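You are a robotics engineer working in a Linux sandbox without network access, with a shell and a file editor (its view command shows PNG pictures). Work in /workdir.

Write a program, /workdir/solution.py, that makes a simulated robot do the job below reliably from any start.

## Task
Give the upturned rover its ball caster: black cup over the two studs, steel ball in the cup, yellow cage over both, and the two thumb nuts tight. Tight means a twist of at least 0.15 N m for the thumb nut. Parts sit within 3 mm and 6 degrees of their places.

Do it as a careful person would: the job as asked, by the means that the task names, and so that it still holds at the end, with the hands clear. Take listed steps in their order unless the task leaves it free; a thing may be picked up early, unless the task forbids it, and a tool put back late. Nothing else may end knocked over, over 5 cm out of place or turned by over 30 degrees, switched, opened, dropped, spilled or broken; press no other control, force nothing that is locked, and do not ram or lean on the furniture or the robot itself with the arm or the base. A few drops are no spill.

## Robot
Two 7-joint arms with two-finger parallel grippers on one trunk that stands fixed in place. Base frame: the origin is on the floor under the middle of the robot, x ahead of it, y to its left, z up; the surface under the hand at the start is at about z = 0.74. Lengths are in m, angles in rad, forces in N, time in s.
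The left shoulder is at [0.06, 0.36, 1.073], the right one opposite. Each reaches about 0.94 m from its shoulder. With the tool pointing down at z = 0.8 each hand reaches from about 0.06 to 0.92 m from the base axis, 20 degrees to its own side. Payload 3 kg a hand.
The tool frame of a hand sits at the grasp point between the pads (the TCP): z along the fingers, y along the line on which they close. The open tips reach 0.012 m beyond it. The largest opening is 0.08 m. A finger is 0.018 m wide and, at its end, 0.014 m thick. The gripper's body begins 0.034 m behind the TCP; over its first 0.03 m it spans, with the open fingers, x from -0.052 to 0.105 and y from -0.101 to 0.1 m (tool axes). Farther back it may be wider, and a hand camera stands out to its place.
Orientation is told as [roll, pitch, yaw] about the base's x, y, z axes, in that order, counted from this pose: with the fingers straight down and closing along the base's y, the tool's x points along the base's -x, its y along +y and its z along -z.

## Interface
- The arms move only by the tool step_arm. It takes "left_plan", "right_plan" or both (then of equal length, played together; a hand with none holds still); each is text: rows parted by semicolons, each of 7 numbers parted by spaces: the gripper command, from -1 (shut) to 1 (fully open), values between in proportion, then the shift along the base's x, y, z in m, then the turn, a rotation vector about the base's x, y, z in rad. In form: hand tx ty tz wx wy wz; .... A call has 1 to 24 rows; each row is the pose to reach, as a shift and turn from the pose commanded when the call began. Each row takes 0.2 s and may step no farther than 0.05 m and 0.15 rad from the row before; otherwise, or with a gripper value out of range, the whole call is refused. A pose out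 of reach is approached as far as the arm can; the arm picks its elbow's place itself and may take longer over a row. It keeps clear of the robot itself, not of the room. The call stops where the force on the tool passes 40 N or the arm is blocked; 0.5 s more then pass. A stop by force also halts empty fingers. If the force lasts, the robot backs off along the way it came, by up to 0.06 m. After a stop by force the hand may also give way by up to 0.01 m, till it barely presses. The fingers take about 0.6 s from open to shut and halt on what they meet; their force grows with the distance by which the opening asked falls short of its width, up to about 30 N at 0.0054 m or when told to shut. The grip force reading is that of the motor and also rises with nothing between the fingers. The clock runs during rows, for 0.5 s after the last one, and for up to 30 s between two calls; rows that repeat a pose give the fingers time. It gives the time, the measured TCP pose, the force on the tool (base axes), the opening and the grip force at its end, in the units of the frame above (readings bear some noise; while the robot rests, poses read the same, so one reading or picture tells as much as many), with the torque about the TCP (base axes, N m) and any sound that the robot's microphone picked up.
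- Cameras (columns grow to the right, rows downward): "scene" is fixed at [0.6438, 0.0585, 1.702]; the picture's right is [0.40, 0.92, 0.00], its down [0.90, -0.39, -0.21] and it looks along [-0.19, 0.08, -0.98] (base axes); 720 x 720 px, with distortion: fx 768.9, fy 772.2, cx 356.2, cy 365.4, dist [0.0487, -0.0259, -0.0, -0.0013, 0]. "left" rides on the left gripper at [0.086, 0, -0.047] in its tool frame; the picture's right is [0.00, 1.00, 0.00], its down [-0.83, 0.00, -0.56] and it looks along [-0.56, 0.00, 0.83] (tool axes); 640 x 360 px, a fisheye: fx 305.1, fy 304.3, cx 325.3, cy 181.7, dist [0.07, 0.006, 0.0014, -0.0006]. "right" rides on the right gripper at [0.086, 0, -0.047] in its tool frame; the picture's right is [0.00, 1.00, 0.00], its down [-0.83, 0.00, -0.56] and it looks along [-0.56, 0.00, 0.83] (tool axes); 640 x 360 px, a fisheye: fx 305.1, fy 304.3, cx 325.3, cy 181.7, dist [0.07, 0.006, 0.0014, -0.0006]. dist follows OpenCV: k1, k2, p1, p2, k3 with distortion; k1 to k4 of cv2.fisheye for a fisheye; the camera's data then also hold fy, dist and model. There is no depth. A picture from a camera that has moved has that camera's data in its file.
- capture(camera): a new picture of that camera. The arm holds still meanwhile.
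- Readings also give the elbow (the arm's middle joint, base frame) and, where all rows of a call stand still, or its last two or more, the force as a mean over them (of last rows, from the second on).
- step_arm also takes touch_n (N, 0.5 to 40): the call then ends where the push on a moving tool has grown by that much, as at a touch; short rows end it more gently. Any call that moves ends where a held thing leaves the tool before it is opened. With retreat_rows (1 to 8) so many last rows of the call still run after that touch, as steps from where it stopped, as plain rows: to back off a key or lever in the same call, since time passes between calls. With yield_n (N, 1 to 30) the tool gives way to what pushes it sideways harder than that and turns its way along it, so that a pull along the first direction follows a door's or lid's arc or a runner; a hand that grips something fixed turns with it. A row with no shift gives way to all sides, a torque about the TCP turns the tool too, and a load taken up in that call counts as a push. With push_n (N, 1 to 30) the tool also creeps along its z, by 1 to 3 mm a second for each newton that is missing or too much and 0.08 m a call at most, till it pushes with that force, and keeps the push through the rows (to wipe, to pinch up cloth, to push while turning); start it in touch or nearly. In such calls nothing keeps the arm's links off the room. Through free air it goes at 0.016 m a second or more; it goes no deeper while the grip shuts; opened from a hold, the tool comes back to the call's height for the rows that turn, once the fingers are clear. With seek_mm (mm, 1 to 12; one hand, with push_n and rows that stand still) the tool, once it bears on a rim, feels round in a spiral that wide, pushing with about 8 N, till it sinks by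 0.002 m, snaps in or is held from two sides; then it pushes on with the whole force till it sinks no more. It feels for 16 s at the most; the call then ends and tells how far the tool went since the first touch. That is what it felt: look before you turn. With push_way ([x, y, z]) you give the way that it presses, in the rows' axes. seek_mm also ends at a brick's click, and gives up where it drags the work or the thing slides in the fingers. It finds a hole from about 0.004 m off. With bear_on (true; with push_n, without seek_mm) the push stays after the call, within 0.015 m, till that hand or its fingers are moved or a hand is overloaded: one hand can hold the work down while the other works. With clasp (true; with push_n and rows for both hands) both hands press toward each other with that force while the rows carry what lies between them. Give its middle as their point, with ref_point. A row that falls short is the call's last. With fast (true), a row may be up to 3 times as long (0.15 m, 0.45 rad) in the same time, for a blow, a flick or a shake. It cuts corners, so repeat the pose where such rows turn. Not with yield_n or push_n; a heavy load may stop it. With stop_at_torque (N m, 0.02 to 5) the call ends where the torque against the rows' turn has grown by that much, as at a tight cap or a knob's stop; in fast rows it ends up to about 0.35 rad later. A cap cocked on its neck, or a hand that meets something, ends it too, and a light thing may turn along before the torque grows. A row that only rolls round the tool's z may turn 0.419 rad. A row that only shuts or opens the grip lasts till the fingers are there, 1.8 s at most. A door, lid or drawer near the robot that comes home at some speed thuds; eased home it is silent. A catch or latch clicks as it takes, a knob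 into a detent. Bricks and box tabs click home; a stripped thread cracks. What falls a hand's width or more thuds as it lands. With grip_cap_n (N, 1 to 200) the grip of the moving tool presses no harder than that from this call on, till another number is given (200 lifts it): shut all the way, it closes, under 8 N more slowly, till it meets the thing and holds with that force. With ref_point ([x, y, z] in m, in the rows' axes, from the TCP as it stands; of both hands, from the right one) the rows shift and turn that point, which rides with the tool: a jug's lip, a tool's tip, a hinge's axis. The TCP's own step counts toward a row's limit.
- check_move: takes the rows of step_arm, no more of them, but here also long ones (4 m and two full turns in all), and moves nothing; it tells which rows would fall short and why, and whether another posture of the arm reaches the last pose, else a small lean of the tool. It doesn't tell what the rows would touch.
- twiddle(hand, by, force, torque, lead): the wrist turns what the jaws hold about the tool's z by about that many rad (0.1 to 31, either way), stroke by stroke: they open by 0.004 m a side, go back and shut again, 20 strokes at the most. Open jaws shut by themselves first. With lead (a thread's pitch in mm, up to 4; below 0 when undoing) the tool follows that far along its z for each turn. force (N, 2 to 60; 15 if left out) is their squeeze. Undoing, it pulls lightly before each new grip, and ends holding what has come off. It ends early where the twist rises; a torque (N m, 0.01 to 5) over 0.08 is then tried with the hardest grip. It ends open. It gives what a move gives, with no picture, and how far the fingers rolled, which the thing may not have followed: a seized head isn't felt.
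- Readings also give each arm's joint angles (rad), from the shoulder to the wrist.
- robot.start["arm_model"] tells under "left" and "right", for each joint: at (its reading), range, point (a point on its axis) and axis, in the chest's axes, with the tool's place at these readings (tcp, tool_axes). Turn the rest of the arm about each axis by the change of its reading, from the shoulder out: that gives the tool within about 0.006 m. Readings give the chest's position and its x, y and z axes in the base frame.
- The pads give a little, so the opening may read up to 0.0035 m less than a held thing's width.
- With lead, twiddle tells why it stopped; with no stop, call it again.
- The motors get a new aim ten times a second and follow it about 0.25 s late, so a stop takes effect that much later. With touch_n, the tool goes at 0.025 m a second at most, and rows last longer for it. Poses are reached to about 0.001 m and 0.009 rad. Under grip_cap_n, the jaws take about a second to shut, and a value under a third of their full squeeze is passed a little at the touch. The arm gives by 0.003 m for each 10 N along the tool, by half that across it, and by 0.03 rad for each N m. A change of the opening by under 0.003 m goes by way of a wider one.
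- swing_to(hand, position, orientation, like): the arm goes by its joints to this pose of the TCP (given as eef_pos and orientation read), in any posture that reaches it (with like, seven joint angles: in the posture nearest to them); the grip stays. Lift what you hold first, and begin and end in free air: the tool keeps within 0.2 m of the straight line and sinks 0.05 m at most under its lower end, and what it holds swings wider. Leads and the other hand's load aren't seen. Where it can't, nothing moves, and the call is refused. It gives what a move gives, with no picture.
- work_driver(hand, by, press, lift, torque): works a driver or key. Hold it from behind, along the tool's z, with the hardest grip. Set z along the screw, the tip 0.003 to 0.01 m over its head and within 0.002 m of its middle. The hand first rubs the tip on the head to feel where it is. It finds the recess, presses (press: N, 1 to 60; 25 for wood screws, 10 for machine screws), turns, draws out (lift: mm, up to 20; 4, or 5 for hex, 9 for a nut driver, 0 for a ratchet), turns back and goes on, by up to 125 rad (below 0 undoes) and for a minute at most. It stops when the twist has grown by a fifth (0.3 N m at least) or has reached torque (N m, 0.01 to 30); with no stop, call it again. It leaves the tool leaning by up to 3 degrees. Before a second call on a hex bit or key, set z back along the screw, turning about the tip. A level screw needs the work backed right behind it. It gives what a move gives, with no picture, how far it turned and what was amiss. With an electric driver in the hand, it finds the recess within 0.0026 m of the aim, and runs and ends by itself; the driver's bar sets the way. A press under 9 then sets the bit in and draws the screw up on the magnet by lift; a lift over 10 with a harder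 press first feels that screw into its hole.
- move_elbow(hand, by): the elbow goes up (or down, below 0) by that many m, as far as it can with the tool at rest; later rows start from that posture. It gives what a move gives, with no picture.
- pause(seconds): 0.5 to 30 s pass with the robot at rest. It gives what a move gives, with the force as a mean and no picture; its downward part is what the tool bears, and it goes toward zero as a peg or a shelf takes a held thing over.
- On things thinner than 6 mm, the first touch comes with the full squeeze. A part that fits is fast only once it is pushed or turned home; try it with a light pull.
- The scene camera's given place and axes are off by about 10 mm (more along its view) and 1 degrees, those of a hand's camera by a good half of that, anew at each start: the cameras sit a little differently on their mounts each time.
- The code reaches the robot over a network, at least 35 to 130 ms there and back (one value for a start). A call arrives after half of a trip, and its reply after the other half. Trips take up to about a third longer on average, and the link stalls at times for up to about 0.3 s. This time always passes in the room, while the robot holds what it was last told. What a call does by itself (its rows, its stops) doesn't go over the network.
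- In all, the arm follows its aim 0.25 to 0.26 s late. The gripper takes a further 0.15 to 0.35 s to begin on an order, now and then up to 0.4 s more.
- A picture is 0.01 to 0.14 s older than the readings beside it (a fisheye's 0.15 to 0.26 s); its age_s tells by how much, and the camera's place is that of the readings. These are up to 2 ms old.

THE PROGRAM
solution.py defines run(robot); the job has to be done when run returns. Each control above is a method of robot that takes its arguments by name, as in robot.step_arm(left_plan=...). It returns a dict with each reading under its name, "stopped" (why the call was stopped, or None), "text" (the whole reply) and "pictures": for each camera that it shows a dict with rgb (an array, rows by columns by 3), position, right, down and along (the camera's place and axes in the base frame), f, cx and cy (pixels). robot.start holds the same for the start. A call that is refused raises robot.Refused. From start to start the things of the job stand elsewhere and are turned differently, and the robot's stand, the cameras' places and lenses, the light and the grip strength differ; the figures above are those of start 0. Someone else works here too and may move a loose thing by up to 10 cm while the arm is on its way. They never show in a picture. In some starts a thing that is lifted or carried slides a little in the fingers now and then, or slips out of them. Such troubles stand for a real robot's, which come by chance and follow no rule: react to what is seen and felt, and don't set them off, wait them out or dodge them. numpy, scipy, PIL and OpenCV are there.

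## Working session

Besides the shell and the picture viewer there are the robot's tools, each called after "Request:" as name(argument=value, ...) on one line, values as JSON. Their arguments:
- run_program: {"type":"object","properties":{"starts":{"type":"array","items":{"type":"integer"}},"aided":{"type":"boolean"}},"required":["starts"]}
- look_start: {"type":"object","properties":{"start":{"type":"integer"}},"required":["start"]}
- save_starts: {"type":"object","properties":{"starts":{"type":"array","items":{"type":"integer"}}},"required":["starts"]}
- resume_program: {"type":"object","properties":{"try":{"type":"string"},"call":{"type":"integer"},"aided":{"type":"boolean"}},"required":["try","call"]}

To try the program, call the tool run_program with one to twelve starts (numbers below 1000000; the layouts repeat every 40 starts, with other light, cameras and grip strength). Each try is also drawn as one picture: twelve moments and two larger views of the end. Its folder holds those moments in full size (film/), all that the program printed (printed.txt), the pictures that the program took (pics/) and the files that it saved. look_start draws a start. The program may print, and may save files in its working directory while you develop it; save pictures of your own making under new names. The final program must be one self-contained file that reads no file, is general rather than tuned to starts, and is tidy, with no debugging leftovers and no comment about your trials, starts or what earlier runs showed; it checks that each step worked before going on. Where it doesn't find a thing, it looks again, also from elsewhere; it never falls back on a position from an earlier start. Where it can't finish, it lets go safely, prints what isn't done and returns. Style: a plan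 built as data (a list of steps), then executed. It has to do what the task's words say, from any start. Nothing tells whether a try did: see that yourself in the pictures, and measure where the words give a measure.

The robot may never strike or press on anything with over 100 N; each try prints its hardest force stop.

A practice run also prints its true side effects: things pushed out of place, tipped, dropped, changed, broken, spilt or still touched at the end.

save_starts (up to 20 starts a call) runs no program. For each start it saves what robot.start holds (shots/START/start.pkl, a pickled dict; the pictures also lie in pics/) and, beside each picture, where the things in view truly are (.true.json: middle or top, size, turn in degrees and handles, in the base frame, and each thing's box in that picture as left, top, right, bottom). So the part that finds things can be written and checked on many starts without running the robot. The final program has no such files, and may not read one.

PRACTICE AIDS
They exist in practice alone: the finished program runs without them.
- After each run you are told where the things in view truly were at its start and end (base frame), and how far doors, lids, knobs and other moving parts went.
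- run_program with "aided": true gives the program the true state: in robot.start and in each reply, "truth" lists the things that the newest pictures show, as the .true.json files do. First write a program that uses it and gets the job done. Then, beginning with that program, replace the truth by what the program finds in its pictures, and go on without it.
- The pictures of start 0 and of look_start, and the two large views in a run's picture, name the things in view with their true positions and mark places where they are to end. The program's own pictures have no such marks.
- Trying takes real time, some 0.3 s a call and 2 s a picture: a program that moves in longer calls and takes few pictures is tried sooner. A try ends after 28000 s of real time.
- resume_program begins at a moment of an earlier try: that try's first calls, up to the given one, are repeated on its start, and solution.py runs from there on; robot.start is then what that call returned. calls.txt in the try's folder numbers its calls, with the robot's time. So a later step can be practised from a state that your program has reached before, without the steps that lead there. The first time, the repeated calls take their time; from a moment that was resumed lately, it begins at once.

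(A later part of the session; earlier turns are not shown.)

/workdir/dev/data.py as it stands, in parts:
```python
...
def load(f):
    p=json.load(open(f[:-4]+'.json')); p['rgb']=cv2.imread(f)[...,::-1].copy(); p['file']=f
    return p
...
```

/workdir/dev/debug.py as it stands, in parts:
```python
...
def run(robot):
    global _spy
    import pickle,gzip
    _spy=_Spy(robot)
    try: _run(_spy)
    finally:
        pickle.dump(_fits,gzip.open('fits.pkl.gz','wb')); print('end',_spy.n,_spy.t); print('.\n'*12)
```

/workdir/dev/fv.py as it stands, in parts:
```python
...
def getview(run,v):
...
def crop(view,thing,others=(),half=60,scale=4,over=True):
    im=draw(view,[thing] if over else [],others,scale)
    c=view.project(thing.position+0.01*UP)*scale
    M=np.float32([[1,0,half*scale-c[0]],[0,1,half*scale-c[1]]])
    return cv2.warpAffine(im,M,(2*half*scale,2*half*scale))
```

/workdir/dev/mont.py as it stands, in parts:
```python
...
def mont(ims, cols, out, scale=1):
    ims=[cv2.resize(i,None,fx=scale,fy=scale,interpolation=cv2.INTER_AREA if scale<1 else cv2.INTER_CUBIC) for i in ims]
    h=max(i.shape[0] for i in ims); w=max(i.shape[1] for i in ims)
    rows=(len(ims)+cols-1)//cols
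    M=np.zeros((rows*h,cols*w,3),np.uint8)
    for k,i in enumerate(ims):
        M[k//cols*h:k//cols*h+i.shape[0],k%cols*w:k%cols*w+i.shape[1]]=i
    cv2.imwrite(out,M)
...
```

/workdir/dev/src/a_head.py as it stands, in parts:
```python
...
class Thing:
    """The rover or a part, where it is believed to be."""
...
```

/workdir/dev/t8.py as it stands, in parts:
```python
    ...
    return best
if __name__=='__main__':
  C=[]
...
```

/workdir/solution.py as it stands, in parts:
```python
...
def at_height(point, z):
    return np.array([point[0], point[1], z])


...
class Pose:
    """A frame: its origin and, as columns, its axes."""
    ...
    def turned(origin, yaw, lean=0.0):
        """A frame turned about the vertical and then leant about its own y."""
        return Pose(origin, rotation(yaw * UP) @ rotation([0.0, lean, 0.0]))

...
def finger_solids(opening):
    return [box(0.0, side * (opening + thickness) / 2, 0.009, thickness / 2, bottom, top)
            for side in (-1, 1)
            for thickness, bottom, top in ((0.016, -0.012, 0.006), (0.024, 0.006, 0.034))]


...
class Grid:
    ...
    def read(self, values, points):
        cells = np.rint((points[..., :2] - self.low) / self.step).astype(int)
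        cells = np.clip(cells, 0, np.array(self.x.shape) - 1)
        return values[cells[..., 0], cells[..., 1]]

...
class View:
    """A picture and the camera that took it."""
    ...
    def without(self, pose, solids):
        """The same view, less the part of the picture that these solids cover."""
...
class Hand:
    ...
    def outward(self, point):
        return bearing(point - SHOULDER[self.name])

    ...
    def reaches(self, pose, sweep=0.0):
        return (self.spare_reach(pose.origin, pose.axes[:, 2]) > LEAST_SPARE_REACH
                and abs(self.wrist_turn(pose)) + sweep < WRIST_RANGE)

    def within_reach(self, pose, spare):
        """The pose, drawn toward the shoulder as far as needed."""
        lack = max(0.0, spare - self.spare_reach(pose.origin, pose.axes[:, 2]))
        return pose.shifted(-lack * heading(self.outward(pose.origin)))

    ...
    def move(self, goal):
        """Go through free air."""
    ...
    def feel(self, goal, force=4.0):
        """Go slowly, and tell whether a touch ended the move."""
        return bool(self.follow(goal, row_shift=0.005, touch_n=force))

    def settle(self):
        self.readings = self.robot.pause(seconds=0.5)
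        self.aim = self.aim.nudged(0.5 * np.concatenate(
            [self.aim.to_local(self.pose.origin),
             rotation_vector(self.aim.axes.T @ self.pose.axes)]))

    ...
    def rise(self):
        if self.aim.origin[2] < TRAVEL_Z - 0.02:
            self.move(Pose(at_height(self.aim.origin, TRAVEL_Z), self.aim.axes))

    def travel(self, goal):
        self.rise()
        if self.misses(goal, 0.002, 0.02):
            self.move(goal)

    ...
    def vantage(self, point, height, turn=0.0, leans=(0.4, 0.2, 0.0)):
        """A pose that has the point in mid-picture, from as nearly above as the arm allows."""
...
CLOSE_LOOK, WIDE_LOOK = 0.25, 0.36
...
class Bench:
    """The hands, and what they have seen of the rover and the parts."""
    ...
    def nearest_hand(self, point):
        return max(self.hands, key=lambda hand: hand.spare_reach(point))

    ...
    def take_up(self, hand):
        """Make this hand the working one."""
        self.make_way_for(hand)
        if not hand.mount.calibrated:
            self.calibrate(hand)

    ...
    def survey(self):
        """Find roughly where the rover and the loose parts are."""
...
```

```bash
cd /workdir; cat dev/src/*.py > solution.py; cat >> solution.py <<'E'

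def run(robot):
    import pickle
    bench=Bench(robot); bench.survey()
    T=[t for t in robot.start['truth'] if t['name']=='steel ball']
    balls=[p for p in bench.loose if p.kind=='ball']
    print(T,[b.position for b in balls])
    p=np.array(T[0]['centre']) if T else balls[0].position
    hand=bench.nearest_hand(p); bench.take_up(hand)
    out=[]
    def shot(tag):
        hand.settle(); r=robot.capture(camera=hand.name)
        v=View(r['pictures'][hand.name],hand.mount).without(hand.pose,finger_solids(hand.width))
        T=[t for t in r['truth'] if t['name']=='steel ball']
        out.append((tag,hand.name,np.array(v.lens['position']),hand.mount.error.copy(),np.packbits(v.usable),T))
        return np.array(T[0]['centre']) if T else p
    hand.travel(hand.vantage(p,CLOSE_LOOK)); p=shot('close')
    hand.travel(hand.vantage(p,CLOSE_LOOK,0.5,(0.0,))); p=shot('close0')
    hand.travel(hand.vantage(p+[0.05,0.1,0],WIDE_LOOK)); p=shot('wide')
    hand.opening=0.036
    for turn in (0,1.4,-1.4):
        pose=Pose.turned(at_height(p,0.88),hand.outward(p)+turn)
        if not hand.reaches(pose): pose=hand.within_reach(pose,0.01)
        hand.move(pose)
        hand.feel(Pose(at_height(pose.origin,p[2]+0.0055+0.035),pose.axes)); p=shot('last'); hand.rise()
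    pickle.dump(out,open('balls.pkl','wb'))
    print('.'*1600)
E
python3 - <<'E'
s=open('/workdir/dev/debug.py').read()
s=s.replace("print('.\\n'*12)","print('.'*1500)")
open('/workdir/dev/debug.py','w').write(s)
E
tail -2 dev/debug.py
```

```text
    finally:
        pickle.dump(_fits,gzip.open('fits.pkl.gz','wb')); print('end',_spy.n,_spy.t); print('.'*1500)
```

Request:
run_program(starts=[52,53,54,55,56,57,58,59,60,61,62,63], aided=true)

```text
start 52: the program ran to its end; ended at 62 s after 40 calls; force stops 0; side effects: none; picture: runs/013_start52/film.png
truly, at the start (base frame, m): upturned rover middle [0.834, -0.15, 0.787], turned 98.0 degrees; caster cup middle [0.859, 0.225, 0.757], turned -85.0 degrees; steel ball middle [0.729, 0.137, 0.762], turned 15.0 degrees; caster cage middle [0.77, 0.217, 0.763], turned -85.0 degrees; thumb nut middle [0.809, 0.124, 0.751], turned 31.0 degrees; thumb nut middle [0.796, 0.006, 0.746], turned -21.0 degrees; eject button middle [0.941, 0.521, 1.014], slid to -0.0 (shut 0.0, open 0.002); caster parts board middle [0.815, 0.181, 0.745], turned -85.0 degrees
truly, at the end (base frame, m): upturned rover middle [0.834, -0.15, 0.787], turned 98.0 degrees; caster cup middle [0.859, 0.225, 0.757], turned -85.0 degrees; steel ball middle [0.729, 0.137, 0.762], turned 15.0 degrees; caster cage middle [0.77, 0.217, 0.763], turned -85.0 degrees; thumb nut middle [0.809, 0.124, 0.751], turned 31.0 degrees; thumb nut middle [0.796, 0.006, 0.746], turned -21.0 degrees; caster parts board middle [0.815, 0.181, 0.745], turned -85.0 degrees; forty-tooth gear middle [0.98, 0.129, 0.747], turned -126.0 degrees; twenty-four-tooth gear middle [0.98, 0.07, 0.747], turned -50.0 degrees; thirty-six-tooth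 gear middle [0.98, 0.011, 0.747], turned -78.0 degrees; gears tray middle [1.01, 0.07, 0.76], turned -90.0 degrees; fifteen-hole beam middle [0.978, 0.284, 0.749], turned -88.0 degrees; twenty-tooth gear middle [1.04, 0.129, 0.747], turned -111.0 degrees; eleven-hole beam middle [1.006, 0.289, 0.749], turned -91.0 degrees; forty-tooth gear middle [1.04, 0.07, 0.747], turned -95.0 degrees; memory stick middle [0.934, 0.384, 0.744], turned -70.0 degrees
truly, parts that move: eject button slides from 0 (shut) to 2 (open) mm: -0 at the start, -0 to -0 on the way, -0 at the end
[{'name': 'steel ball', 'centre': [0.729, 0.137, 0.762], 'size': [0.025, 0.025, 0.025], 'yaw': 15.0, 'tilt': 0, 'foot_top_z': [0.749, 0.774]}] []
................................................................................................................................................................................................................................................................................................................................................................................................................................................................................................................................................................................................................................................................................................................................................................................................................................................................................................................................................................................................................................................................................................................................................................................................................................................................................................................................................................................................................................................................................................................................................................................................................................................................

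start 53: the program ran to its end; ended at 62 s after 40 calls; force stops 0; side effects: none; picture: runs/013_start53/film.png
truly, at the start (base frame, m): upturned rover middle [0.725, -0.154, 0.787], turned -92.0 degrees; caster cup middle [0.783, 0.109, 0.757], turned -96.0 degrees; steel ball middle [0.787, 0.031, 0.758], turned 130.0 degrees; caster cage middle [0.694, 0.143, 0.763], turned -90.0 degrees; thumb nut middle [0.688, -0.005, 0.751], turned -118.0 degrees; thumb nut middle [0.606, 0.082, 0.746], turned -153.0 degrees; nine-hole beam middle [0.86, -0.36, 0.745], turned -28.0 degrees; caster parts board middle [0.736, 0.102, 0.745], turned -90.0 degrees; model wheel middle [0.894, -0.2, 0.755], turned -58.0 degrees; thirty-six-tooth gear middle [0.89, -0.44, 0.743], turned -90.0 degrees; wheels tray middle [0.92, -0.2, 0.76], turned -90.0 degrees; model wheel middle [0.946, -0.26, 0.755], turned -62.0 degrees
truly, at the end (base frame, m): upturned rover middle [0.725, -0.154, 0.787], turned -92.0 degrees; caster cup middle [0.783, 0.109, 0.757], turned -96.0 degrees; steel ball middle [0.787, 0.031, 0.758], turned 130.0 degrees; caster cage middle [0.694, 0.143, 0.763], turned -90.0 degrees; thumb nut middle [0.688, -0.005, 0.751], turned -118.0 degrees; thumb nut middle [0.606, 0.082, 0.746], turned -153.0 degrees; caster parts board middle [0.736, 0.102, 0.745], turned -90.0 degrees; twenty-four-tooth gear middle [0.88, 0.02, 0.747], turned -50.0 degrees; forty-tooth gear middle [0.88, 0.079, 0.747], turned -126.0 degrees; thirty-six-tooth gear middle [0.88, -0.039, 0.747], turned -78.0 degrees; gears tray middle [0.91, 0.02, 0.76], turned -90.0 degrees; forty-tooth gear middle [0.94, 0.02, 0.747], turned -95.0 degrees; twenty-tooth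 gear middle [0.94, 0.079, 0.747], turned -111.0 degrees; model wheel middle [0.946, -0.14, 0.755], turned -52.0 degrees; eleven-hole beam middle [0.906, 0.24, 0.749], turned -91.0 degrees; beams tray middle [0.92, 0.24, 0.76], turned -90.0 degrees
truly, parts that move: eject button slides from 0 (shut) to 2 (open) mm: -0 at the start, -0 to -0 on the way, -0 at the end
[{'name': 'steel ball', 'centre': [0.787, 0.031, 0.758], 'size': [0.025, 0.025, 0.025], 'yaw': 130.0, 'tilt': 39, 'foot_top_z': [0.737, 0.779]}] []
................................................................................................................................................................................................................................................................................................................................................................................................................................................................................................................................................................................................................................................................................................................................................................................................................................................................................................................................................................................................................................................................................................................................................................................................................................................................................................................................................................................................................................................................................................................................................................................................................................................................

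start 54: the program ran to its end; ended at 63 s after 41 calls; force stops 0; side effects: none; picture: runs/013_start54/film.png
truly, at the start (base frame, m): upturned rover middle [0.793, -0.176, 0.787], turned 4.0 degrees; caster cup middle [0.838, 0.25, 0.757], turned -90.0 degrees; steel ball middle [0.736, -0.019, 0.753], turned -38.0 degrees; caster cage middle [0.757, 0.241, 0.763], turned -90.0 degrees; thumb nut middle [0.854, -0.047, 0.746], turned 48.0 degrees; thumb nut middle [0.668, 0.041, 0.746], turned 36.0 degrees; caster parts board middle [0.79, 0.21, 0.745], turned -90.0 degrees
truly, at the end (base frame, m): upturned rover middle [0.793, -0.176, 0.787], turned 4.0 degrees; caster cup middle [0.838, 0.25, 0.757], turned -90.0 degrees; steel ball middle [0.736, -0.019, 0.753], turned -38.0 degrees; caster cage middle [0.757, 0.241, 0.763], turned -90.0 degrees; thumb nut middle [0.854, -0.047, 0.746], turned 48.0 degrees; thumb nut middle [0.668, 0.041, 0.746], turned 36.0 degrees; caster parts board middle [0.79, 0.21, 0.745], turned -90.0 degrees; thirty-six-tooth gear middle [0.98, 0.011, 0.747], turned -78.0 degrees; twenty-four-tooth gear middle [0.98, 0.07, 0.747], turned -50.0 degrees; model wheel middle [0.994, -0.15, 0.755], turned -58.0 degrees; forty-tooth gear middle [0.98, 0.129, 0.747], turned -126.0 degrees; gears tray middle [1.01, 0.07, 0.76], turned -90.0 degrees; wheels tray middle [1.02, -0.15, 0.76], turned -90.0 degrees; model wheel middle [1.046, -0.09, 0.755], turned -52.0 degrees; forty-tooth gear middle [1.04, 0.07, 0.747], turned -95.0 degrees; twenty-tooth gear middle [1.04, 0.129, 0.747], turned -111.0 degrees
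[{'name': 'steel ball', 'centre': [0.736, -0.019, 0.753], 'size': [0.025, 0.025, 0.025], 'yaw': -38.0, 'tilt': 0, 'foot_top_z': [0.74, 0.765]}] [array([ 0.74564281, -0.02609022,  0.7425    ])]
................................................................................................................................................................................................................................................................................................................................................................................................................................................................................................................................................................................................................................................................................................................................................................................................................................................................................................................................................................................................................................................................................................................................................................................................................................................................................................................................................................................................................................................................................................................................................................................................................................................................

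start 55: the program ran to its end; ended at 61 s after 39 calls; force stops 0; side effects: none; picture: runs/013_start55/film.png
truly, at the start (base frame, m): upturned rover middle [0.635, -0.131, 0.787], turned 135.0 degrees; caster cup middle [0.688, 0.2, 0.757], turned -90.0 degrees; steel ball middle [0.755, 0.256, 0.753], turned -10.0 degrees; caster cage middle [0.612, 0.147, 0.763], turned -85.0 degrees; thumb nut middle [0.773, 0.209, 0.746], turned -171.0 degrees; thumb nut middle [0.523, 0.155, 0.746], turned 54.0 degrees; eject button middle [0.791, 0.471, 1.014], slid to -0.0 (shut 0.0, open 0.002); main mouse middle [0.666, 0.524, 0.761], turned -48.0 degrees; tower power button middle [0.791, 0.53, 0.854], slid to -0.0 (shut 0.0, open 0.002); main mouse second button middle [0.696, 0.531, 0.767], slid to -0.0 (shut 0.0, open 0.001); caster parts board middle [0.64, 0.16, 0.745], turned -90.0 degrees; main mouse wheel middle [0.687, 0.543, 0.767], turned to -0.0 degrees (shut 0.0, open 360.0); main mouse main button middle [0.676, 0.553, 0.767], slid to -0.0 (shut 0.0, open 0.001); hard mouse pad middle [0.637, 0.543, 0.741], turned -87.0 degrees; memory stick middle [0.784, 0.334, 0.744], turned -70.0 degrees; fifteen-hole beam middle [0.828, 0.234, 0.749], turned -88.0 degrees
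truly, at the end (base frame, m): upturned rover middle [0.635, -0.131, 0.787], turned 135.0 degrees; caster cup middle [0.688, 0.2, 0.757], turned -90.0 degrees; steel ball middle [0.755, 0.256, 0.753], turned -10.0 degrees; caster cage middle [0.612, 0.147, 0.763], turned -85.0 degrees; thumb nut middle [0.773, 0.209, 0.746], turned -171.0 degrees; thumb nut middle [0.523, 0.155, 0.746], turned 54.0 degrees; fifteen-hole beam middle [0.828, 0.234, 0.749], turned -88.0 degrees; memory stick middle [0.784, 0.334, 0.744], turned -70.0 degrees; eleven-hole beam middle [0.856, 0.24, 0.749], turned -91.0 degrees; beams tray middle [0.87, 0.24, 0.76], turned -90.0 degrees; thirteen-hole beam middle [0.884, 0.249, 0.749], turned -91.0 degrees; caster parts board middle [0.64, 0.16, 0.745], turned -90.0 degrees; seven-hole beam middle [0.912, 0.242, 0.749], turned -93.0 degrees; forty-tooth gear middle [0.83, 0.079, 0.747], turned -126.0 degrees; twenty-tooth gear middle [0.89, 0.079, 0.747], turned -111.0 degrees; twenty-four-tooth gear middle [0.83, 0.02, 0.747], turned -50.0 degrees
truly, parts that move: eject button slides from 0 (shut) to 2 (open) mm: -0 at the start, -0 to -0 on the way, -0 at the end; tower power button slides from 0 (shut) to 2 (open) mm: -0 at the start, -0 to -0 on the way, -0 at the end; main mouse second button slides from 0 (shut) to 1 (open) mm: -0 at the start, -0 to -0 on the way, -0 at the end; main mouse wheel turns from 0 (shut) to 360 (open) degrees: -0 at the start, -0 to -0 on the way, -0 at the end; main mouse main button slides from 0 (shut) to 1 (open) mm: -0 at the start, -0 to -0 on the way, -0 at the end; disc tray slides from 0 (shut) to 140 (open) mm: 0 at the start, 0 to 0 on the way, 0 at the end
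[{'name': 'steel ball', 'centre': [0.755, 0.256, 0.753], 'size': [0.025, 0.025, 0.025], 'yaw': -10.0, 'tilt': 0, 'foot_top_z': [0.74, 0.765]}] [array([0.7538486 , 0.26555665, 0.7425    ])]
................................................................................................................................................................................................................................................................................................................................................................................................................................................................................................................................................................................................................................................................................................................................................................................................................................................................................................................................................................................................................................................................................................................................................................................................................................................................................................................................................................................................................................................................................................................................................................................................................................................................

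start 56: the program ran to its end; ended at 65 s after 39 calls; force stops 0; side effects: none; picture: runs/013_start56/film.png
truly, at the start (base frame, m): upturned rover middle [0.632, -0.167, 0.787], turned 100.0 degrees; caster cup middle [0.755, 0.224, 0.752], turned 87.0 degrees; steel ball middle [0.505, 0.207, 0.753], turned -43.0 degrees; caster cage middle [0.651, 0.233, 0.763], turned 4.0 degrees; thumb nut middle [0.588, -0.013, 0.746], turned 121.0 degrees; thumb nut middle [0.652, -0.006, 0.746], turned -101.0 degrees; caster parts board middle [0.64, 0.21, 0.745], turned -90.0 degrees; forty-tooth gear middle [0.83, 0.129, 0.747], turned -126.0 degrees; twenty-four-tooth gear middle [0.83, 0.07, 0.747], turned -50.0 degrees; fifteen-hole beam middle [0.828, 0.284, 0.749], turned -88.0 degrees; memory stick middle [0.784, 0.384, 0.744], turned -70.0 degrees; eject button middle [0.791, 0.521, 1.014], slid to -0.0 (shut 0.0, open 0.002); nine-hole beam middle [0.81, -0.31, 0.745], turned -28.0 degrees; thirty-six-tooth gear middle [0.83, 0.011, 0.747], turned -78.0 degrees
truly, at the end (base frame, m): upturned rover middle [0.632, -0.167, 0.787], turned 100.0 degrees; caster cup middle [0.755, 0.224, 0.752], turned 87.0 degrees; steel ball middle [0.505, 0.207, 0.753], turned -43.0 degrees; caster cage middle [0.651, 0.233, 0.763], turned 4.0 degrees; thumb nut middle [0.588, -0.013, 0.746], turned 121.0 degrees; thumb nut middle [0.652, -0.006, 0.746], turned -101.0 degrees; caster parts board middle [0.64, 0.21, 0.745], turned -90.0 degrees; memory stick middle [0.784, 0.384, 0.744], turned -70.0 degrees; fifteen-hole beam middle [0.828, 0.284, 0.749], turned -88.0 degrees; forty-tooth gear middle [0.83, 0.129, 0.747], turned -126.0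 degrees; twenty-four-tooth gear middle [0.83, 0.07, 0.747], turned -50.0 degrees; eleven-hole beam middle [0.856, 0.29, 0.749], turned -91.0 degrees; beams tray middle [0.87, 0.29, 0.76], turned -90.0 degrees; gears tray middle [0.86, 0.07, 0.76], turned -90.0 degrees; thirty-six-tooth gear middle [0.83, 0.011, 0.747], turned -78.0 degrees; thirteen-hole beam middle [0.884, 0.299, 0.749], turned -91.0 degrees
truly, parts that move: eject button slides from 0 (shut) to 2 (open) mm: -0 at the start, -0 to -0 on the way, -0 at the end; tower power button slides from 0 (shut) to 2 (open) mm: -0 at the start, -0 to -0 on the way, -0 at the end; main mouse second button slides from 0 (shut) to 1 (open) mm: -0 at the start, -0 to -0 on the way, -0 at the end; main mouse wheel turns from 0 (shut) to 360 (open) degrees: -0 at the start, -0 to -0 on the way, -0 at the end
[{'name': 'steel ball', 'centre': [0.505, 0.207, 0.753], 'size': [0.025, 0.025, 0.025], 'yaw': -43.0, 'tilt': 0, 'foot_top_z': [0.74, 0.765]}] [array([0.50900004, 0.20224309, 0.7425    ])]
......................................................................................................................................................................................................................................................................................................................................................................................................................................................................................................................................................................................................................................................................................................................................................................................................................................................................................................................................................................................................................................................................................................................................................................................................................................................................................................................................................................................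..........................................................................................................................................................................................................................................................................

start 57: the program ran to its end; ended at 65 s after 41 calls; force stops 0; side effects: none; picture: runs/013_start57/film.png
truly, at the start (base frame, m): upturned rover middle [0.691, -0.193, 0.787], turned -76.0 degrees; caster cup middle [0.714, 0.279, 0.757], turned -93.0 degrees; steel ball middle [0.596, 0.189, 0.758], turned 175.0 degrees; caster cage middle [0.624, 0.284, 0.763], turned -93.0 degrees; thumb nut middle [0.642, 0.062, 0.746], turned -101.0 degrees; thumb nut middle [0.716, -0.003, 0.746], turned -158.0 degrees; caster parts board middle [0.664, 0.242, 0.745], turned -93.0 degrees; eject button middle [0.841, 0.521, 1.014], slid to -0.0 (shut 0.0, open 0.002); memory stick middle [0.834, 0.384, 0.744], turned -70.0 degrees; fifteen-hole beam middle [0.878, 0.284, 0.749], turned -88.0 degrees; forty-tooth gear middle [0.88, 0.129, 0.747], turned -126.0 degrees; eleven-hole beam middle [0.906, 0.29, 0.749], turned -91.0 degrees; beams tray middle [0.92, 0.29, 0.76], turned -90.0 degrees; nine-hole beam middle [0.86, -0.31, 0.745], turned -28.0 degrees
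truly, at the end (base frame, m): upturned rover middle [0.691, -0.193, 0.787], turned -76.0 degrees; caster cup middle [0.714, 0.279, 0.757], turned -93.0 degrees; steel ball middle [0.596, 0.189, 0.758], turned 175.0 degrees; caster cage middle [0.624, 0.284, 0.763], turned -93.0 degrees; thumb nut middle [0.642, 0.062, 0.746], turned -101.0 degrees; thumb nut middle [0.716, -0.003, 0.746], turned -158.0 degrees; caster parts board middle [0.664, 0.242, 0.745], turned -93.0 degrees; forty-tooth gear middle [0.88, 0.129, 0.747], turned -126.0 degrees; fifteen-hole beam middle [0.878, 0.284, 0.749], turned -88.0 degrees; memory stick middle [0.834, 0.384, 0.744], turned -70.0 degrees; twenty-four-tooth gear middle [0.88, 0.07, 0.747], turned -50.0 degrees; eleven-hole beam middle [0.906, 0.29, 0.749], turned -91.0 degrees; gears tray middle [0.91, 0.07, 0.76], turned -90.0 degrees; thirty-six-tooth gear middle [0.88, 0.011, 0.747], turned -78.0 degrees; beams tray middle [0.92, 0.29, 0.76], turned -90.0 degrees; twenty-tooth gear middle [0.94, 0.129, 0.747], turned -111.0 degrees
truly, parts that move: eject button slides from 0 (shut) to 2 (open) mm: -0 at the start, -0 to -0 on the way, -0 at the end; main mouse second button slides from 0 (shut) to 1 (open) mm: -0 at the start, -0 to -0 on the way, -0 at the end; main mouse wheel turns from 0 (shut) to 360 (open) degrees: -0 at the start, -0 to -0 on the way, -0 at the end; tower power button slides from 0 (shut) to 2 (open) mm: -0 at the start, -0 to -0 on the way, -0 at the end
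[{'name': 'steel ball', 'centre': [0.596, 0.189, 0.758], 'size': [0.025, 0.025, 0.025], 'yaw': 175.0, 'tilt': 0, 'foot_top_z': [0.745, 0.77]}] [array([0.59425026, 0.18193624, 0.7425    ])]
................................................................................................................................................................................................................................................................................................................................................................................................................................................................................................................................................................................................................................................................................................................................................................................................................................................................................................................................................................................................................................................................................................................................................................................................................................................................................................................................................................................................................................................................................................................................................................................................................................................................

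start 58: the program ran to its end; ended at 64 s after 40 calls; force stops 0; side effects: none; picture: runs/013_start58/film.png
truly, at the start (base frame, m): upturned rover middle [0.582, -0.136, 0.787], turned -157.0 degrees; caster cup middle [0.646, 0.201, 0.757], turned -91.0 degrees; steel ball middle [0.671, 0.094, 0.758], turned 148.0 degrees; caster cage middle [0.556, 0.203, 0.763], turned -91.0 degrees; thumb nut middle [0.472, 0.09, 0.746], turned 134.0 degrees; thumb nut middle [0.472, 0.281, 0.746], turned 8.0 degrees; eject button middle [0.741, 0.471, 1.014], slid to -0.0 (shut 0.0, open 0.002); caster parts board middle [0.598, 0.162, 0.745], turned -91.0 degrees; fifteen-hole beam middle [0.778, 0.234, 0.749], turned -88.0 degrees; memory stick middle [0.734, 0.334, 0.744], turned -70.0 degrees; eleven-hole beam middle [0.806, 0.24, 0.749], turned -91.0 degrees; forty-tooth gear middle [0.78, 0.079, 0.747], turned -126.0 degrees; beams tray middle [0.82, 0.24, 0.76], turned -90.0 degrees; disc tray middle [0.808, 0.532, 1.036], slid to 0.0 (shut 0.0, open 0.14); thirteen-hole beam middle [0.834, 0.249, 0.749], turned -91.0 degrees; programming lead plug middle [0.732, 0.569, 0.968], turned -90.0 degrees
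truly, at the end (base frame, m): upturned rover middle [0.582, -0.136, 0.787], turned -157.0 degrees; caster cup middle [0.646, 0.201, 0.757], turned -91.0 degrees; steel ball middle [0.671, 0.094, 0.758], turned 148.0 degrees; caster cage middle [0.556, 0.203, 0.763], turned -91.0 degrees; thumb nut middle [0.472, 0.09, 0.746], turned 134.0 degrees; thumb nut middle [0.472, 0.281, 0.746], turned 8.0 degrees; caster parts board middle [0.598, 0.162, 0.745], turned -91.0 degrees; forty-tooth gear middle [0.78, 0.079, 0.747], turned -126.0 degrees; twenty-four-tooth gear middle [0.78, 0.02, 0.747], turned -50.0 degrees; gears tray middle [0.81, 0.02, 0.76], turned -90.0 degrees; twenty-tooth gear middle [0.84, 0.079, 0.747], turned -111.0 degrees; thirty-six-tooth gear middle [0.78, -0.039, 0.747], turned -78.0 degrees; fifteen-hole beam middle [0.778, 0.234, 0.749], turned -88.0 degrees; forty-tooth gear middle [0.84, 0.02, 0.747], turned -95.0 degrees; eleven-hole beam middle [0.806, 0.24, 0.749], turned -91.0 degrees; beams tray middle [0.82, 0.24, 0.76], turned -90.0 degrees
truly, parts that move: eject button slides from 0 (shut) to 2 (open) mm: -0 at the start, -0 to -0 on the way, -0 at the end; disc tray slides from 0 (shut) to 140 (open) mm: 0 at the start, 0 to 0 on the way, 0 at the end; main mouse main button slides from 0 (shut) to 1 (open) mm: -0 at the start, -0 to -0 on the way, -0 at the end; main mouse wheel turns from 0 (shut) to 360 (open) degrees: -0 at the start, -0 to -0 on the way, -0 at the end; main mouse second button slides from 0 (shut) to 1 (open) mm: -0 at the start, -0 to -0 on the way, -0 at the end; tower power button slides from 0 (shut) to 2 (open) mm: -0 at the start, -0 to -0 on the way, -0 at the end
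[{'name': 'steel ball', 'centre': [0.671, 0.094, 0.758], 'size': [0.025, 0.025, 0.025], 'yaw': 148.0, 'tilt': 0, 'foot_top_z': [0.745, 0.77]}] [array([0.67347084, 0.08258345, 0.7425    ])]
................................................................................................................................................................................................................................................................................................................................................................................................................................................................................................................................................................................................................................................................................................................................................................................................................................................................................................................................................................................................................................................................................................................................................................................................................................................................................................................................................................................................................................................................................................................................................................................................................................................................

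start 59: the program ran to its end; ended at 65 s after 41 calls; force stops 0; side effects: none; picture: runs/013_start59/film.png
truly, at the start (base frame, m): upturned rover middle [0.698, -0.017, 0.787], turned 151.0 degrees; caster cup middle [0.704, 0.307, 0.757], turned -54.0 degrees; steel ball middle [0.807, 0.317, 0.753], turned -75.0 degrees; caster cage middle [0.574, 0.252, 0.758], turned 92.0 degrees; thumb nut middle [0.701, 0.177, 0.751], turned -123.0 degrees; thumb nut middle [0.76, 0.197, 0.751], turned 13.0 degrees; caster parts board middle [0.69, 0.26, 0.745], turned -90.0 degrees; nine-hole beam middle [0.86, -0.26, 0.745], turned -28.0 degrees; model wheel middle [0.894, -0.1, 0.755], turned -58.0 degrees
truly, at the end (base frame, m): upturned rover middle [0.698, -0.017, 0.787], turned 151.0 degrees; caster cup middle [0.704, 0.307, 0.757], turned -54.0 degrees; steel ball middle [0.807, 0.317, 0.753], turned -75.0 degrees; caster cage middle [0.574, 0.252, 0.758], turned 92.0 degrees; thumb nut middle [0.701, 0.177, 0.751], turned -123.0 degrees; thumb nut middle [0.76, 0.197, 0.751], turned 13.0 degrees; fifteen-hole beam middle [0.878, 0.334, 0.749], turned -88.0 degrees; eleven-hole beam middle [0.906, 0.34, 0.749], turned -91.0 degrees; beams tray middle [0.92, 0.34, 0.76], turned -90.0 degrees; memory stick middle [0.834, 0.434, 0.744], turned -70.0 degrees; thirteen-hole beam middle [0.934, 0.349, 0.749], turned -91.0 degrees; caster parts board middle [0.69, 0.26, 0.745], turned -90.0 degrees; forty-tooth gear middle [0.88, 0.179, 0.747], turned -126.0 degrees; seven-hole beam middle [0.962, 0.342, 0.749], turned -93.0 degrees; twenty-tooth gear middle [0.94, 0.179, 0.747], turned -111.0 degrees; twenty-four-tooth gear middle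 [0.88, 0.12, 0.747], turned -50.0 degrees
truly, parts that move: tower power button slides from 0 (shut) to 2 (open) mm: -0 at the start, -0 to -0 on the way, -0 at the end; main mouse second button slides from 0 (shut) to 1 (open) mm: -0 at the start, -0 to -0 on the way, -0 at the end; main mouse wheel turns from 0 (shut) to 360 (open) degrees: -0 at the start, -0 to -0 on the way, -0 at the end; eject button slides from 0 (shut) to 2 (open) mm: -0 at the start, -0 to -0 on the way, -0 at the end; disc tray slides from 0 (shut) to 140 (open) mm: 0 at the start, 0 to 0 on the way, 0 at the end
[{'name': 'steel ball', 'centre': [0.807, 0.317, 0.753], 'size': [0.025, 0.025, 0.025], 'yaw': -75.0, 'tilt': 0, 'foot_top_z': [0.74, 0.765]}] [array([0.78788877, 0.33612054, 0.7425    ])]
................................................................................................................................................................................................................................................................................................................................................................................................................................................................................................................................................................................................................................................................................................................................................................................................................................................................................................................................................................................................................................................................................................................................................................................................................................................................................................................................................................................................................................................................................................................................................................................................................................................................

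start 60: the program ran to its end; ended at 64 s after 40 calls; force stops 0; side effects: none; picture: runs/013_start60/film.png
truly, at the start (base frame, m): upturned rover middle [0.778, -0.176, 0.787], turned -80.0 degrees; caster cup middle [0.817, 0.163, 0.757], turned -84.0 degrees; steel ball middle [0.638, 0.135, 0.753], turned -71.0 degrees; caster cage middle [0.723, 0.178, 0.763], turned -84.0 degrees; thumb nut middle [0.638, -0.103, 0.746], turned 85.0 degrees; thumb nut middle [0.623, 0.209, 0.746], turned 164.0 degrees; caster parts board middle [0.774, 0.118, 0.745], turned -84.0 degrees
truly, at the end (base frame, m): upturned rover middle [0.778, -0.176, 0.787], turned -80.0 degrees; caster cup middle [0.817, 0.163, 0.757], turned -84.0 degrees; steel ball middle [0.638, 0.135, 0.753], turned -71.0 degrees; caster cage middle [0.723, 0.178, 0.763], turned -84.0 degrees; thumb nut middle [0.638, -0.103, 0.746], turned 85.0 degrees; thumb nut middle [0.623, 0.209, 0.746], turned 164.0 degrees; caster parts board middle [0.774, 0.118, 0.745], turned -84.0 degrees; forty-tooth gear middle [0.93, 0.079, 0.747], turned -126.0 degrees; memory stick middle [0.884, 0.334, 0.744], turned -70.0 degrees; twenty-four-tooth gear middle [0.93, 0.02, 0.747], turned -50.0 degrees; eleven-hole beam middle [0.956, 0.239, 0.749], turned -91.0 degrees; thirty-six-tooth gear middle [0.93, -0.039, 0.747], turned -78.0 degrees; gears tray middle [0.96, 0.02, 0.76], turned -90.0 degrees; beams tray middle [0.97, 0.24, 0.76], turned -90.0 degrees; thirteen-hole beam middle [0.984, 0.249, 0.749], turned -91.0 degrees; forty-tooth gear middle [0.99, 0.02, 0.747], turned -95.0 degrees
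truly, parts that move: eject button slides from 0 (shut) to 2 (open) mm: -0 at the start, -0 to -0 on the way, -0 at the end; tower power button slides from 0 (shut) to 2 (open) mm: -0 at the start, -0 to -0 on the way, -0 at the end; main mouse second button slides from 0 (shut) to 1 (open) mm: -0 at the start, -0 to -0 on the way, -0 at the end
[{'name': 'steel ball', 'centre': [0.638, 0.135, 0.753], 'size': [0.025, 0.025, 0.025], 'yaw': -71.0, 'tilt': 0, 'foot_top_z': [0.74, 0.765]}] []
................................................................................................................................................................................................................................................................................................................................................................................................................................................................................................................................................................................................................................................................................................................................................................................................................................................................................................................................................................................................................................................................................................................................................................................................................................................................................................................................................................................................................................................................................................................................................................................................................................................................

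start 61: the program ran to its end; ended at 60 s after 40 calls; force stops 0; side effects: none; picture: runs/013_start61/film.png
truly, at the start (base frame, m): upturned rover middle [0.634, -0.087, 0.787], turned -89.0 degrees; caster cup middle [0.567, 0.294, 0.757], turned -29.0 degrees; steel ball middle [0.545, 0.137, 0.758], turned 108.0 degrees; caster cage middle [0.713, 0.25, 0.758], turned -88.0 degrees; thumb nut middle [0.499, -0.058, 0.746], turned -93.0 degrees; thumb nut middle [0.627, 0.186, 0.751], turned 61.0 degrees; eject button middle [0.741, 0.521, 1.014], slid to -0.0 (shut 0.0, open 0.002); caster parts board middle [0.573, 0.225, 0.745], turned -88.0 degrees; disc tray middle [0.808, 0.582, 1.036], slid to 0.0 (shut 0.0, open 0.14); fifteen-hole beam middle [0.778, 0.284, 0.749], turned -88.0 degrees; memory stick middle [0.734, 0.384, 0.744], turned -70.0 degrees; nine-hole beam middle [0.76, -0.31, 0.745], turned -28.0 degrees; eleven-hole beam middle [0.806, 0.29, 0.749], turned -91.0 degrees; programming lead plug middle [0.732, 0.619, 0.968], turned -90.0 degrees; beams tray middle [0.82, 0.29, 0.76], turned -90.0 degrees; forty-tooth gear middle [0.78, 0.129, 0.747], turned -126.0 degrees
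truly, at the end (base frame, m): upturned rover middle [0.634, -0.087, 0.787], turned -89.0 degrees; caster cup middle [0.567, 0.294, 0.757], turned -29.0 degrees; steel ball middle [0.545, 0.137, 0.758], turned 108.0 degrees; caster cage middle [0.713, 0.25, 0.758], turned -88.0 degrees; thumb nut middle [0.499, -0.058, 0.746], turned -93.0 degrees; thumb nut middle [0.627, 0.186, 0.751], turned 61.0 degrees; caster parts board middle [0.573, 0.225, 0.745], turned -88.0 degrees; forty-tooth gear middle [0.78, 0.129, 0.747], turned -126.0 degrees; twenty-four-tooth gear middle [0.78, 0.07, 0.747], turned -50.0 degrees; thirty-six-tooth gear middle [0.78, 0.011, 0.747], turned -78.0 degrees; gears tray middle [0.81, 0.07, 0.76], turned -90.0 degrees; fifteen-hole beam middle [0.778, 0.284, 0.749], turned -88.0 degrees; twenty-tooth gear middle [0.84, 0.129, 0.747], turned -111.0 degrees; eleven-hole beam middle [0.806, 0.29, 0.749], turned -91.0 degrees; forty-tooth gear middle [0.84, 0.07, 0.747], turned -95.0 degrees; memory stick middle [0.734, 0.384, 0.744], turned -70.0 degrees
truly, parts that move: eject button slides from 0 (shut) to 2 (open) mm: -0 at the start, -0 to -0 on the way, -0 at the end; disc tray slides from 0 (shut) to 140 (open) mm: 0 at the start, 0 to 0 on the way, 0 at the end; main mouse main button slides from 0 (shut) to 1 (open) mm: -0 at the start, -0 to -0 on the way, -0 at the end; main mouse wheel turns from 0 (shut) to 360 (open) degrees: -0 at the start, -0 to -0 on the way, -0 at the end; main mouse second button slides from 0 (shut) to 1 (open) mm: -0 at the start, -0 to -0 on the way, -0 at the end; tower power button slides from 0 (shut) to 2 (open) mm: -0 at the start, -0 to -0 on the way, -0 at the end
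[{'name': 'steel ball', 'centre': [0.545, 0.137, 0.758], 'size': [0.025, 0.025, 0.025], 'yaw': 108.0, 'tilt': 0, 'foot_top_z': [0.745, 0.77]}] [array([0.55378564, 0.12883681, 0.7425    ])]
................................................................................................................................................................................................................................................................................................................................................................................................................................................................................................................................................................................................................................................................................................................................................................................................................................................................................................................................................................................................................................................................................................................................................................................................................................................................................................................................................................................................................................................................................................................................................................................................................................................................

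start 62: the program ran to its end; ended at 63 s after 39 calls; force stops 0; side effects: none; picture: runs/013_start62/film.png
truly, at the start (base frame, m): upturned rover middle [0.602, -0.112, 0.787], turned -13.0 degrees; caster cup middle [0.65, 0.27, 0.757], turned -90.0 degrees; steel ball middle [0.702, 0.059, 0.753], turned -97.0 degrees; caster cage middle [0.548, 0.25, 0.763], turned -90.0 degrees; thumb nut middle [0.468, 0.136, 0.746], turned 158.0 degrees; thumb nut middle [0.494, 0.359, 0.746], turned -53.0 degrees; eject button middle [0.741, 0.521, 1.014], slid to -0.0 (shut 0.0, open 0.002); caster parts board middle [0.59, 0.21, 0.745], turned -90.0 degrees; nine-hole beam middle [0.76, -0.31, 0.745], turned -28.0 degrees; fifteen-hole beam middle [0.778, 0.284, 0.749], turned -88.0 degrees; memory stick middle [0.734, 0.384, 0.744], turned -70.0 degrees; eleven-hole beam middle [0.806, 0.29, 0.749], turned -91.0 degrees; model wheel middle [0.794, -0.15, 0.755], turned -58.0 degrees; beams tray middle [0.82, 0.29, 0.76], turned -90.0 degrees; thirteen-hole beam middle [0.834, 0.299, 0.749], turned -91.0 degrees; model wheel middle [0.846, -0.21, 0.755], turned -62.0 degrees
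truly, at the end (base frame, m): upturned rover middle [0.602, -0.112, 0.787], turned -13.0 degrees; caster cup middle [0.65, 0.27, 0.757], turned -90.0 degrees; steel ball middle [0.702, 0.059, 0.753], turned -97.0 degrees; caster cage middle [0.548, 0.25, 0.763], turned -90.0 degrees; thumb nut middle [0.468, 0.136, 0.746], turned 158.0 degrees; thumb nut middle [0.494, 0.359, 0.746], turned -53.0 degrees; twenty-four-tooth gear middle [0.78, 0.07, 0.747], turned -50.0 degrees; thirty-six-tooth gear middle [0.78, 0.011, 0.747], turned -78.0 degrees; forty-tooth gear middle [0.78, 0.129, 0.747], turned -126.0 degrees; gears tray middle [0.81, 0.07, 0.76], turned -90.0 degrees; forty-tooth gear middle [0.84, 0.07, 0.747], turned -95.0 degrees; twenty-tooth gear middle [0.84, 0.129, 0.747], turned -111.0 degrees; caster parts board middle [0.59, 0.21, 0.745], turned -90.0 degrees; model wheel middle [0.846, -0.09, 0.755], turned -52.0 degrees; model wheel middle [0.794, -0.15, 0.755], turned -58.0 degrees; fifteen-hole beam middle [0.778, 0.284, 0.749], turned -88.0 degrees
truly, parts that move: eject button slides from 0 (shut) to 2 (open) mm: -0 at the start, -0 to -0 on the way, -0 at the end; main mouse main button slides from 0 (shut) to 1 (open) mm: -0 at the start, -0 to -0 on the way, -0 at the end; main mouse wheel turns from 0 (shut) to 360 (open) degrees: -0 at the start, -0 to -0 on the way, -0 at the end; main mouse second button slides from 0 (shut) to 1 (open) mm: -0 at the start, -0 to -0 on the way, -0 at the end
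[{'name': 'steel ball', 'centre': [0.702, 0.059, 0.753], 'size': [0.025, 0.025, 0.025], 'yaw': -97.0, 'tilt': 0, 'foot_top_z': [0.74, 0.765]}] [array([0.70542434, 0.07040858, 0.7425    ])]
................................................................................................................................................................................................................................................................................................................................................................................................................................................................................................................................................................................................................................................................................................................................................................................................................................................................................................................................................................................................................................................................................................................................................................................................................................................................................................................................................................................................................................................................................................................................................................................................................................................................

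start 63: the program ran to its end; ended at 63 s after 40 calls; force stops 0; side effects: none; picture: runs/013_start63/film.png
truly, at the start (base frame, m): upturned rover middle [0.675, -0.081, 0.787], turned 78.0 degrees; caster cup middle [0.759, 0.35, 0.752], turned -93.0 degrees; steel ball middle [0.756, 0.162, 0.753], turned -66.0 degrees; caster cage middle [0.666, 0.32, 0.763], turned 107.0 degrees; thumb nut middle [0.592, 0.374, 0.751], turned -123.0 degrees; thumb nut middle [0.534, 0.284, 0.746], turned 11.0 degrees; caster parts board middle [0.64, 0.26, 0.745], turned -90.0 degrees; model wheel middle [0.844, -0.1, 0.755], turned -58.0 degrees; nine-hole beam middle [0.81, -0.26, 0.745], turned -28.0 degrees; wheels tray middle [0.87, -0.1, 0.76], turned -90.0 degrees
truly, at the end (base frame, m): upturned rover middle [0.675, -0.081, 0.787], turned 78.0 degrees; caster cup middle [0.759, 0.35, 0.752], turned -93.0 degrees; steel ball middle [0.756, 0.162, 0.753], turned -66.0 degrees; caster cage middle [0.666, 0.32, 0.763], turned 107.0 degrees; thumb nut middle [0.592, 0.374, 0.751], turned -123.0 degrees; thumb nut middle [0.534, 0.284, 0.746], turned 11.0 degrees; forty-tooth gear middle [0.83, 0.179, 0.747], turned -126.0 degrees; twenty-four-tooth gear middle [0.83, 0.12, 0.747], turned -50.0 degrees; gears tray middle [0.86, 0.12, 0.76], turned -90.0 degrees; thirty-six-tooth gear middle [0.83, 0.061, 0.747], turned -78.0 degrees; twenty-tooth gear middle [0.89, 0.179, 0.747], turned -111.0 degrees; forty-tooth gear middle [0.89, 0.12, 0.747], turned -95.0 degrees; caster parts board middle [0.64, 0.26, 0.745], turned -90.0 degrees; fifteen-hole beam middle [0.828, 0.334, 0.749], turned -88.0 degrees; eleven-hole beam middle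 [0.856, 0.34, 0.749], turned -91.0 degrees; beams tray middle [0.87, 0.34, 0.76], turned -90.0 degrees
truly, parts that move: eject button slides from 0 (shut) to 2 (open) mm: -0 at the start, -0 to -0 on the way, -0 at the end
[{'name': 'steel ball', 'centre': [0.756, 0.162, 0.753], 'size': [0.025, 0.025, 0.025], 'yaw': -66.0, 'tilt': 0, 'foot_top_z': [0.74, 0.765]}] [array([0.75859019, 0.17891107, 0.7425    ])]
................................................................................................................................................................................................................................................................................................................................................................................................................................................................................................................................................................................................................................................................................................................................................................................................................................................................................................................................................................................................................................................................................................................................................................................................................................................................................................................................................................................................................................................................................................................................................................................................................................................................
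```

```bash
cd /workdir/dev; cat > t9.py <<'E'
from t8 import *
D={}
for s in range(52,64):
    run=f'013_start{s}'; L=pickle.load(open(f'/workdir/runs/{run}/balls.pkl','rb')); D[s]=[]
    for tag,hand,pos,err,bits,T in L:
        v=getview(run,('000'+hand[0],pos,err,bits))
        D[s].append((tag,v,np.array(T[0]['centre'])-[0,0,.0128] if T else None))
if __name__=='__main__':
    ims=[]
    for s in D:
        for tag,v,c in [D[s][i] for i in (0,2,3,4)]:
            t=Thing('ball',Pose(c if c is not None else D[s][0][2]))
            im=crop(v,t,half=45 if tag=='last' else 30,scale=2 if tag=='last' else 3,over=False); cv2.putText(im,f'{s} {tag}',(2,12),0,.45,(0,255,0),1); ims.append(im)
    mont(ims,8,'/tmp/a.png')
E
python3 t9.py
```

```text
(no output)
```

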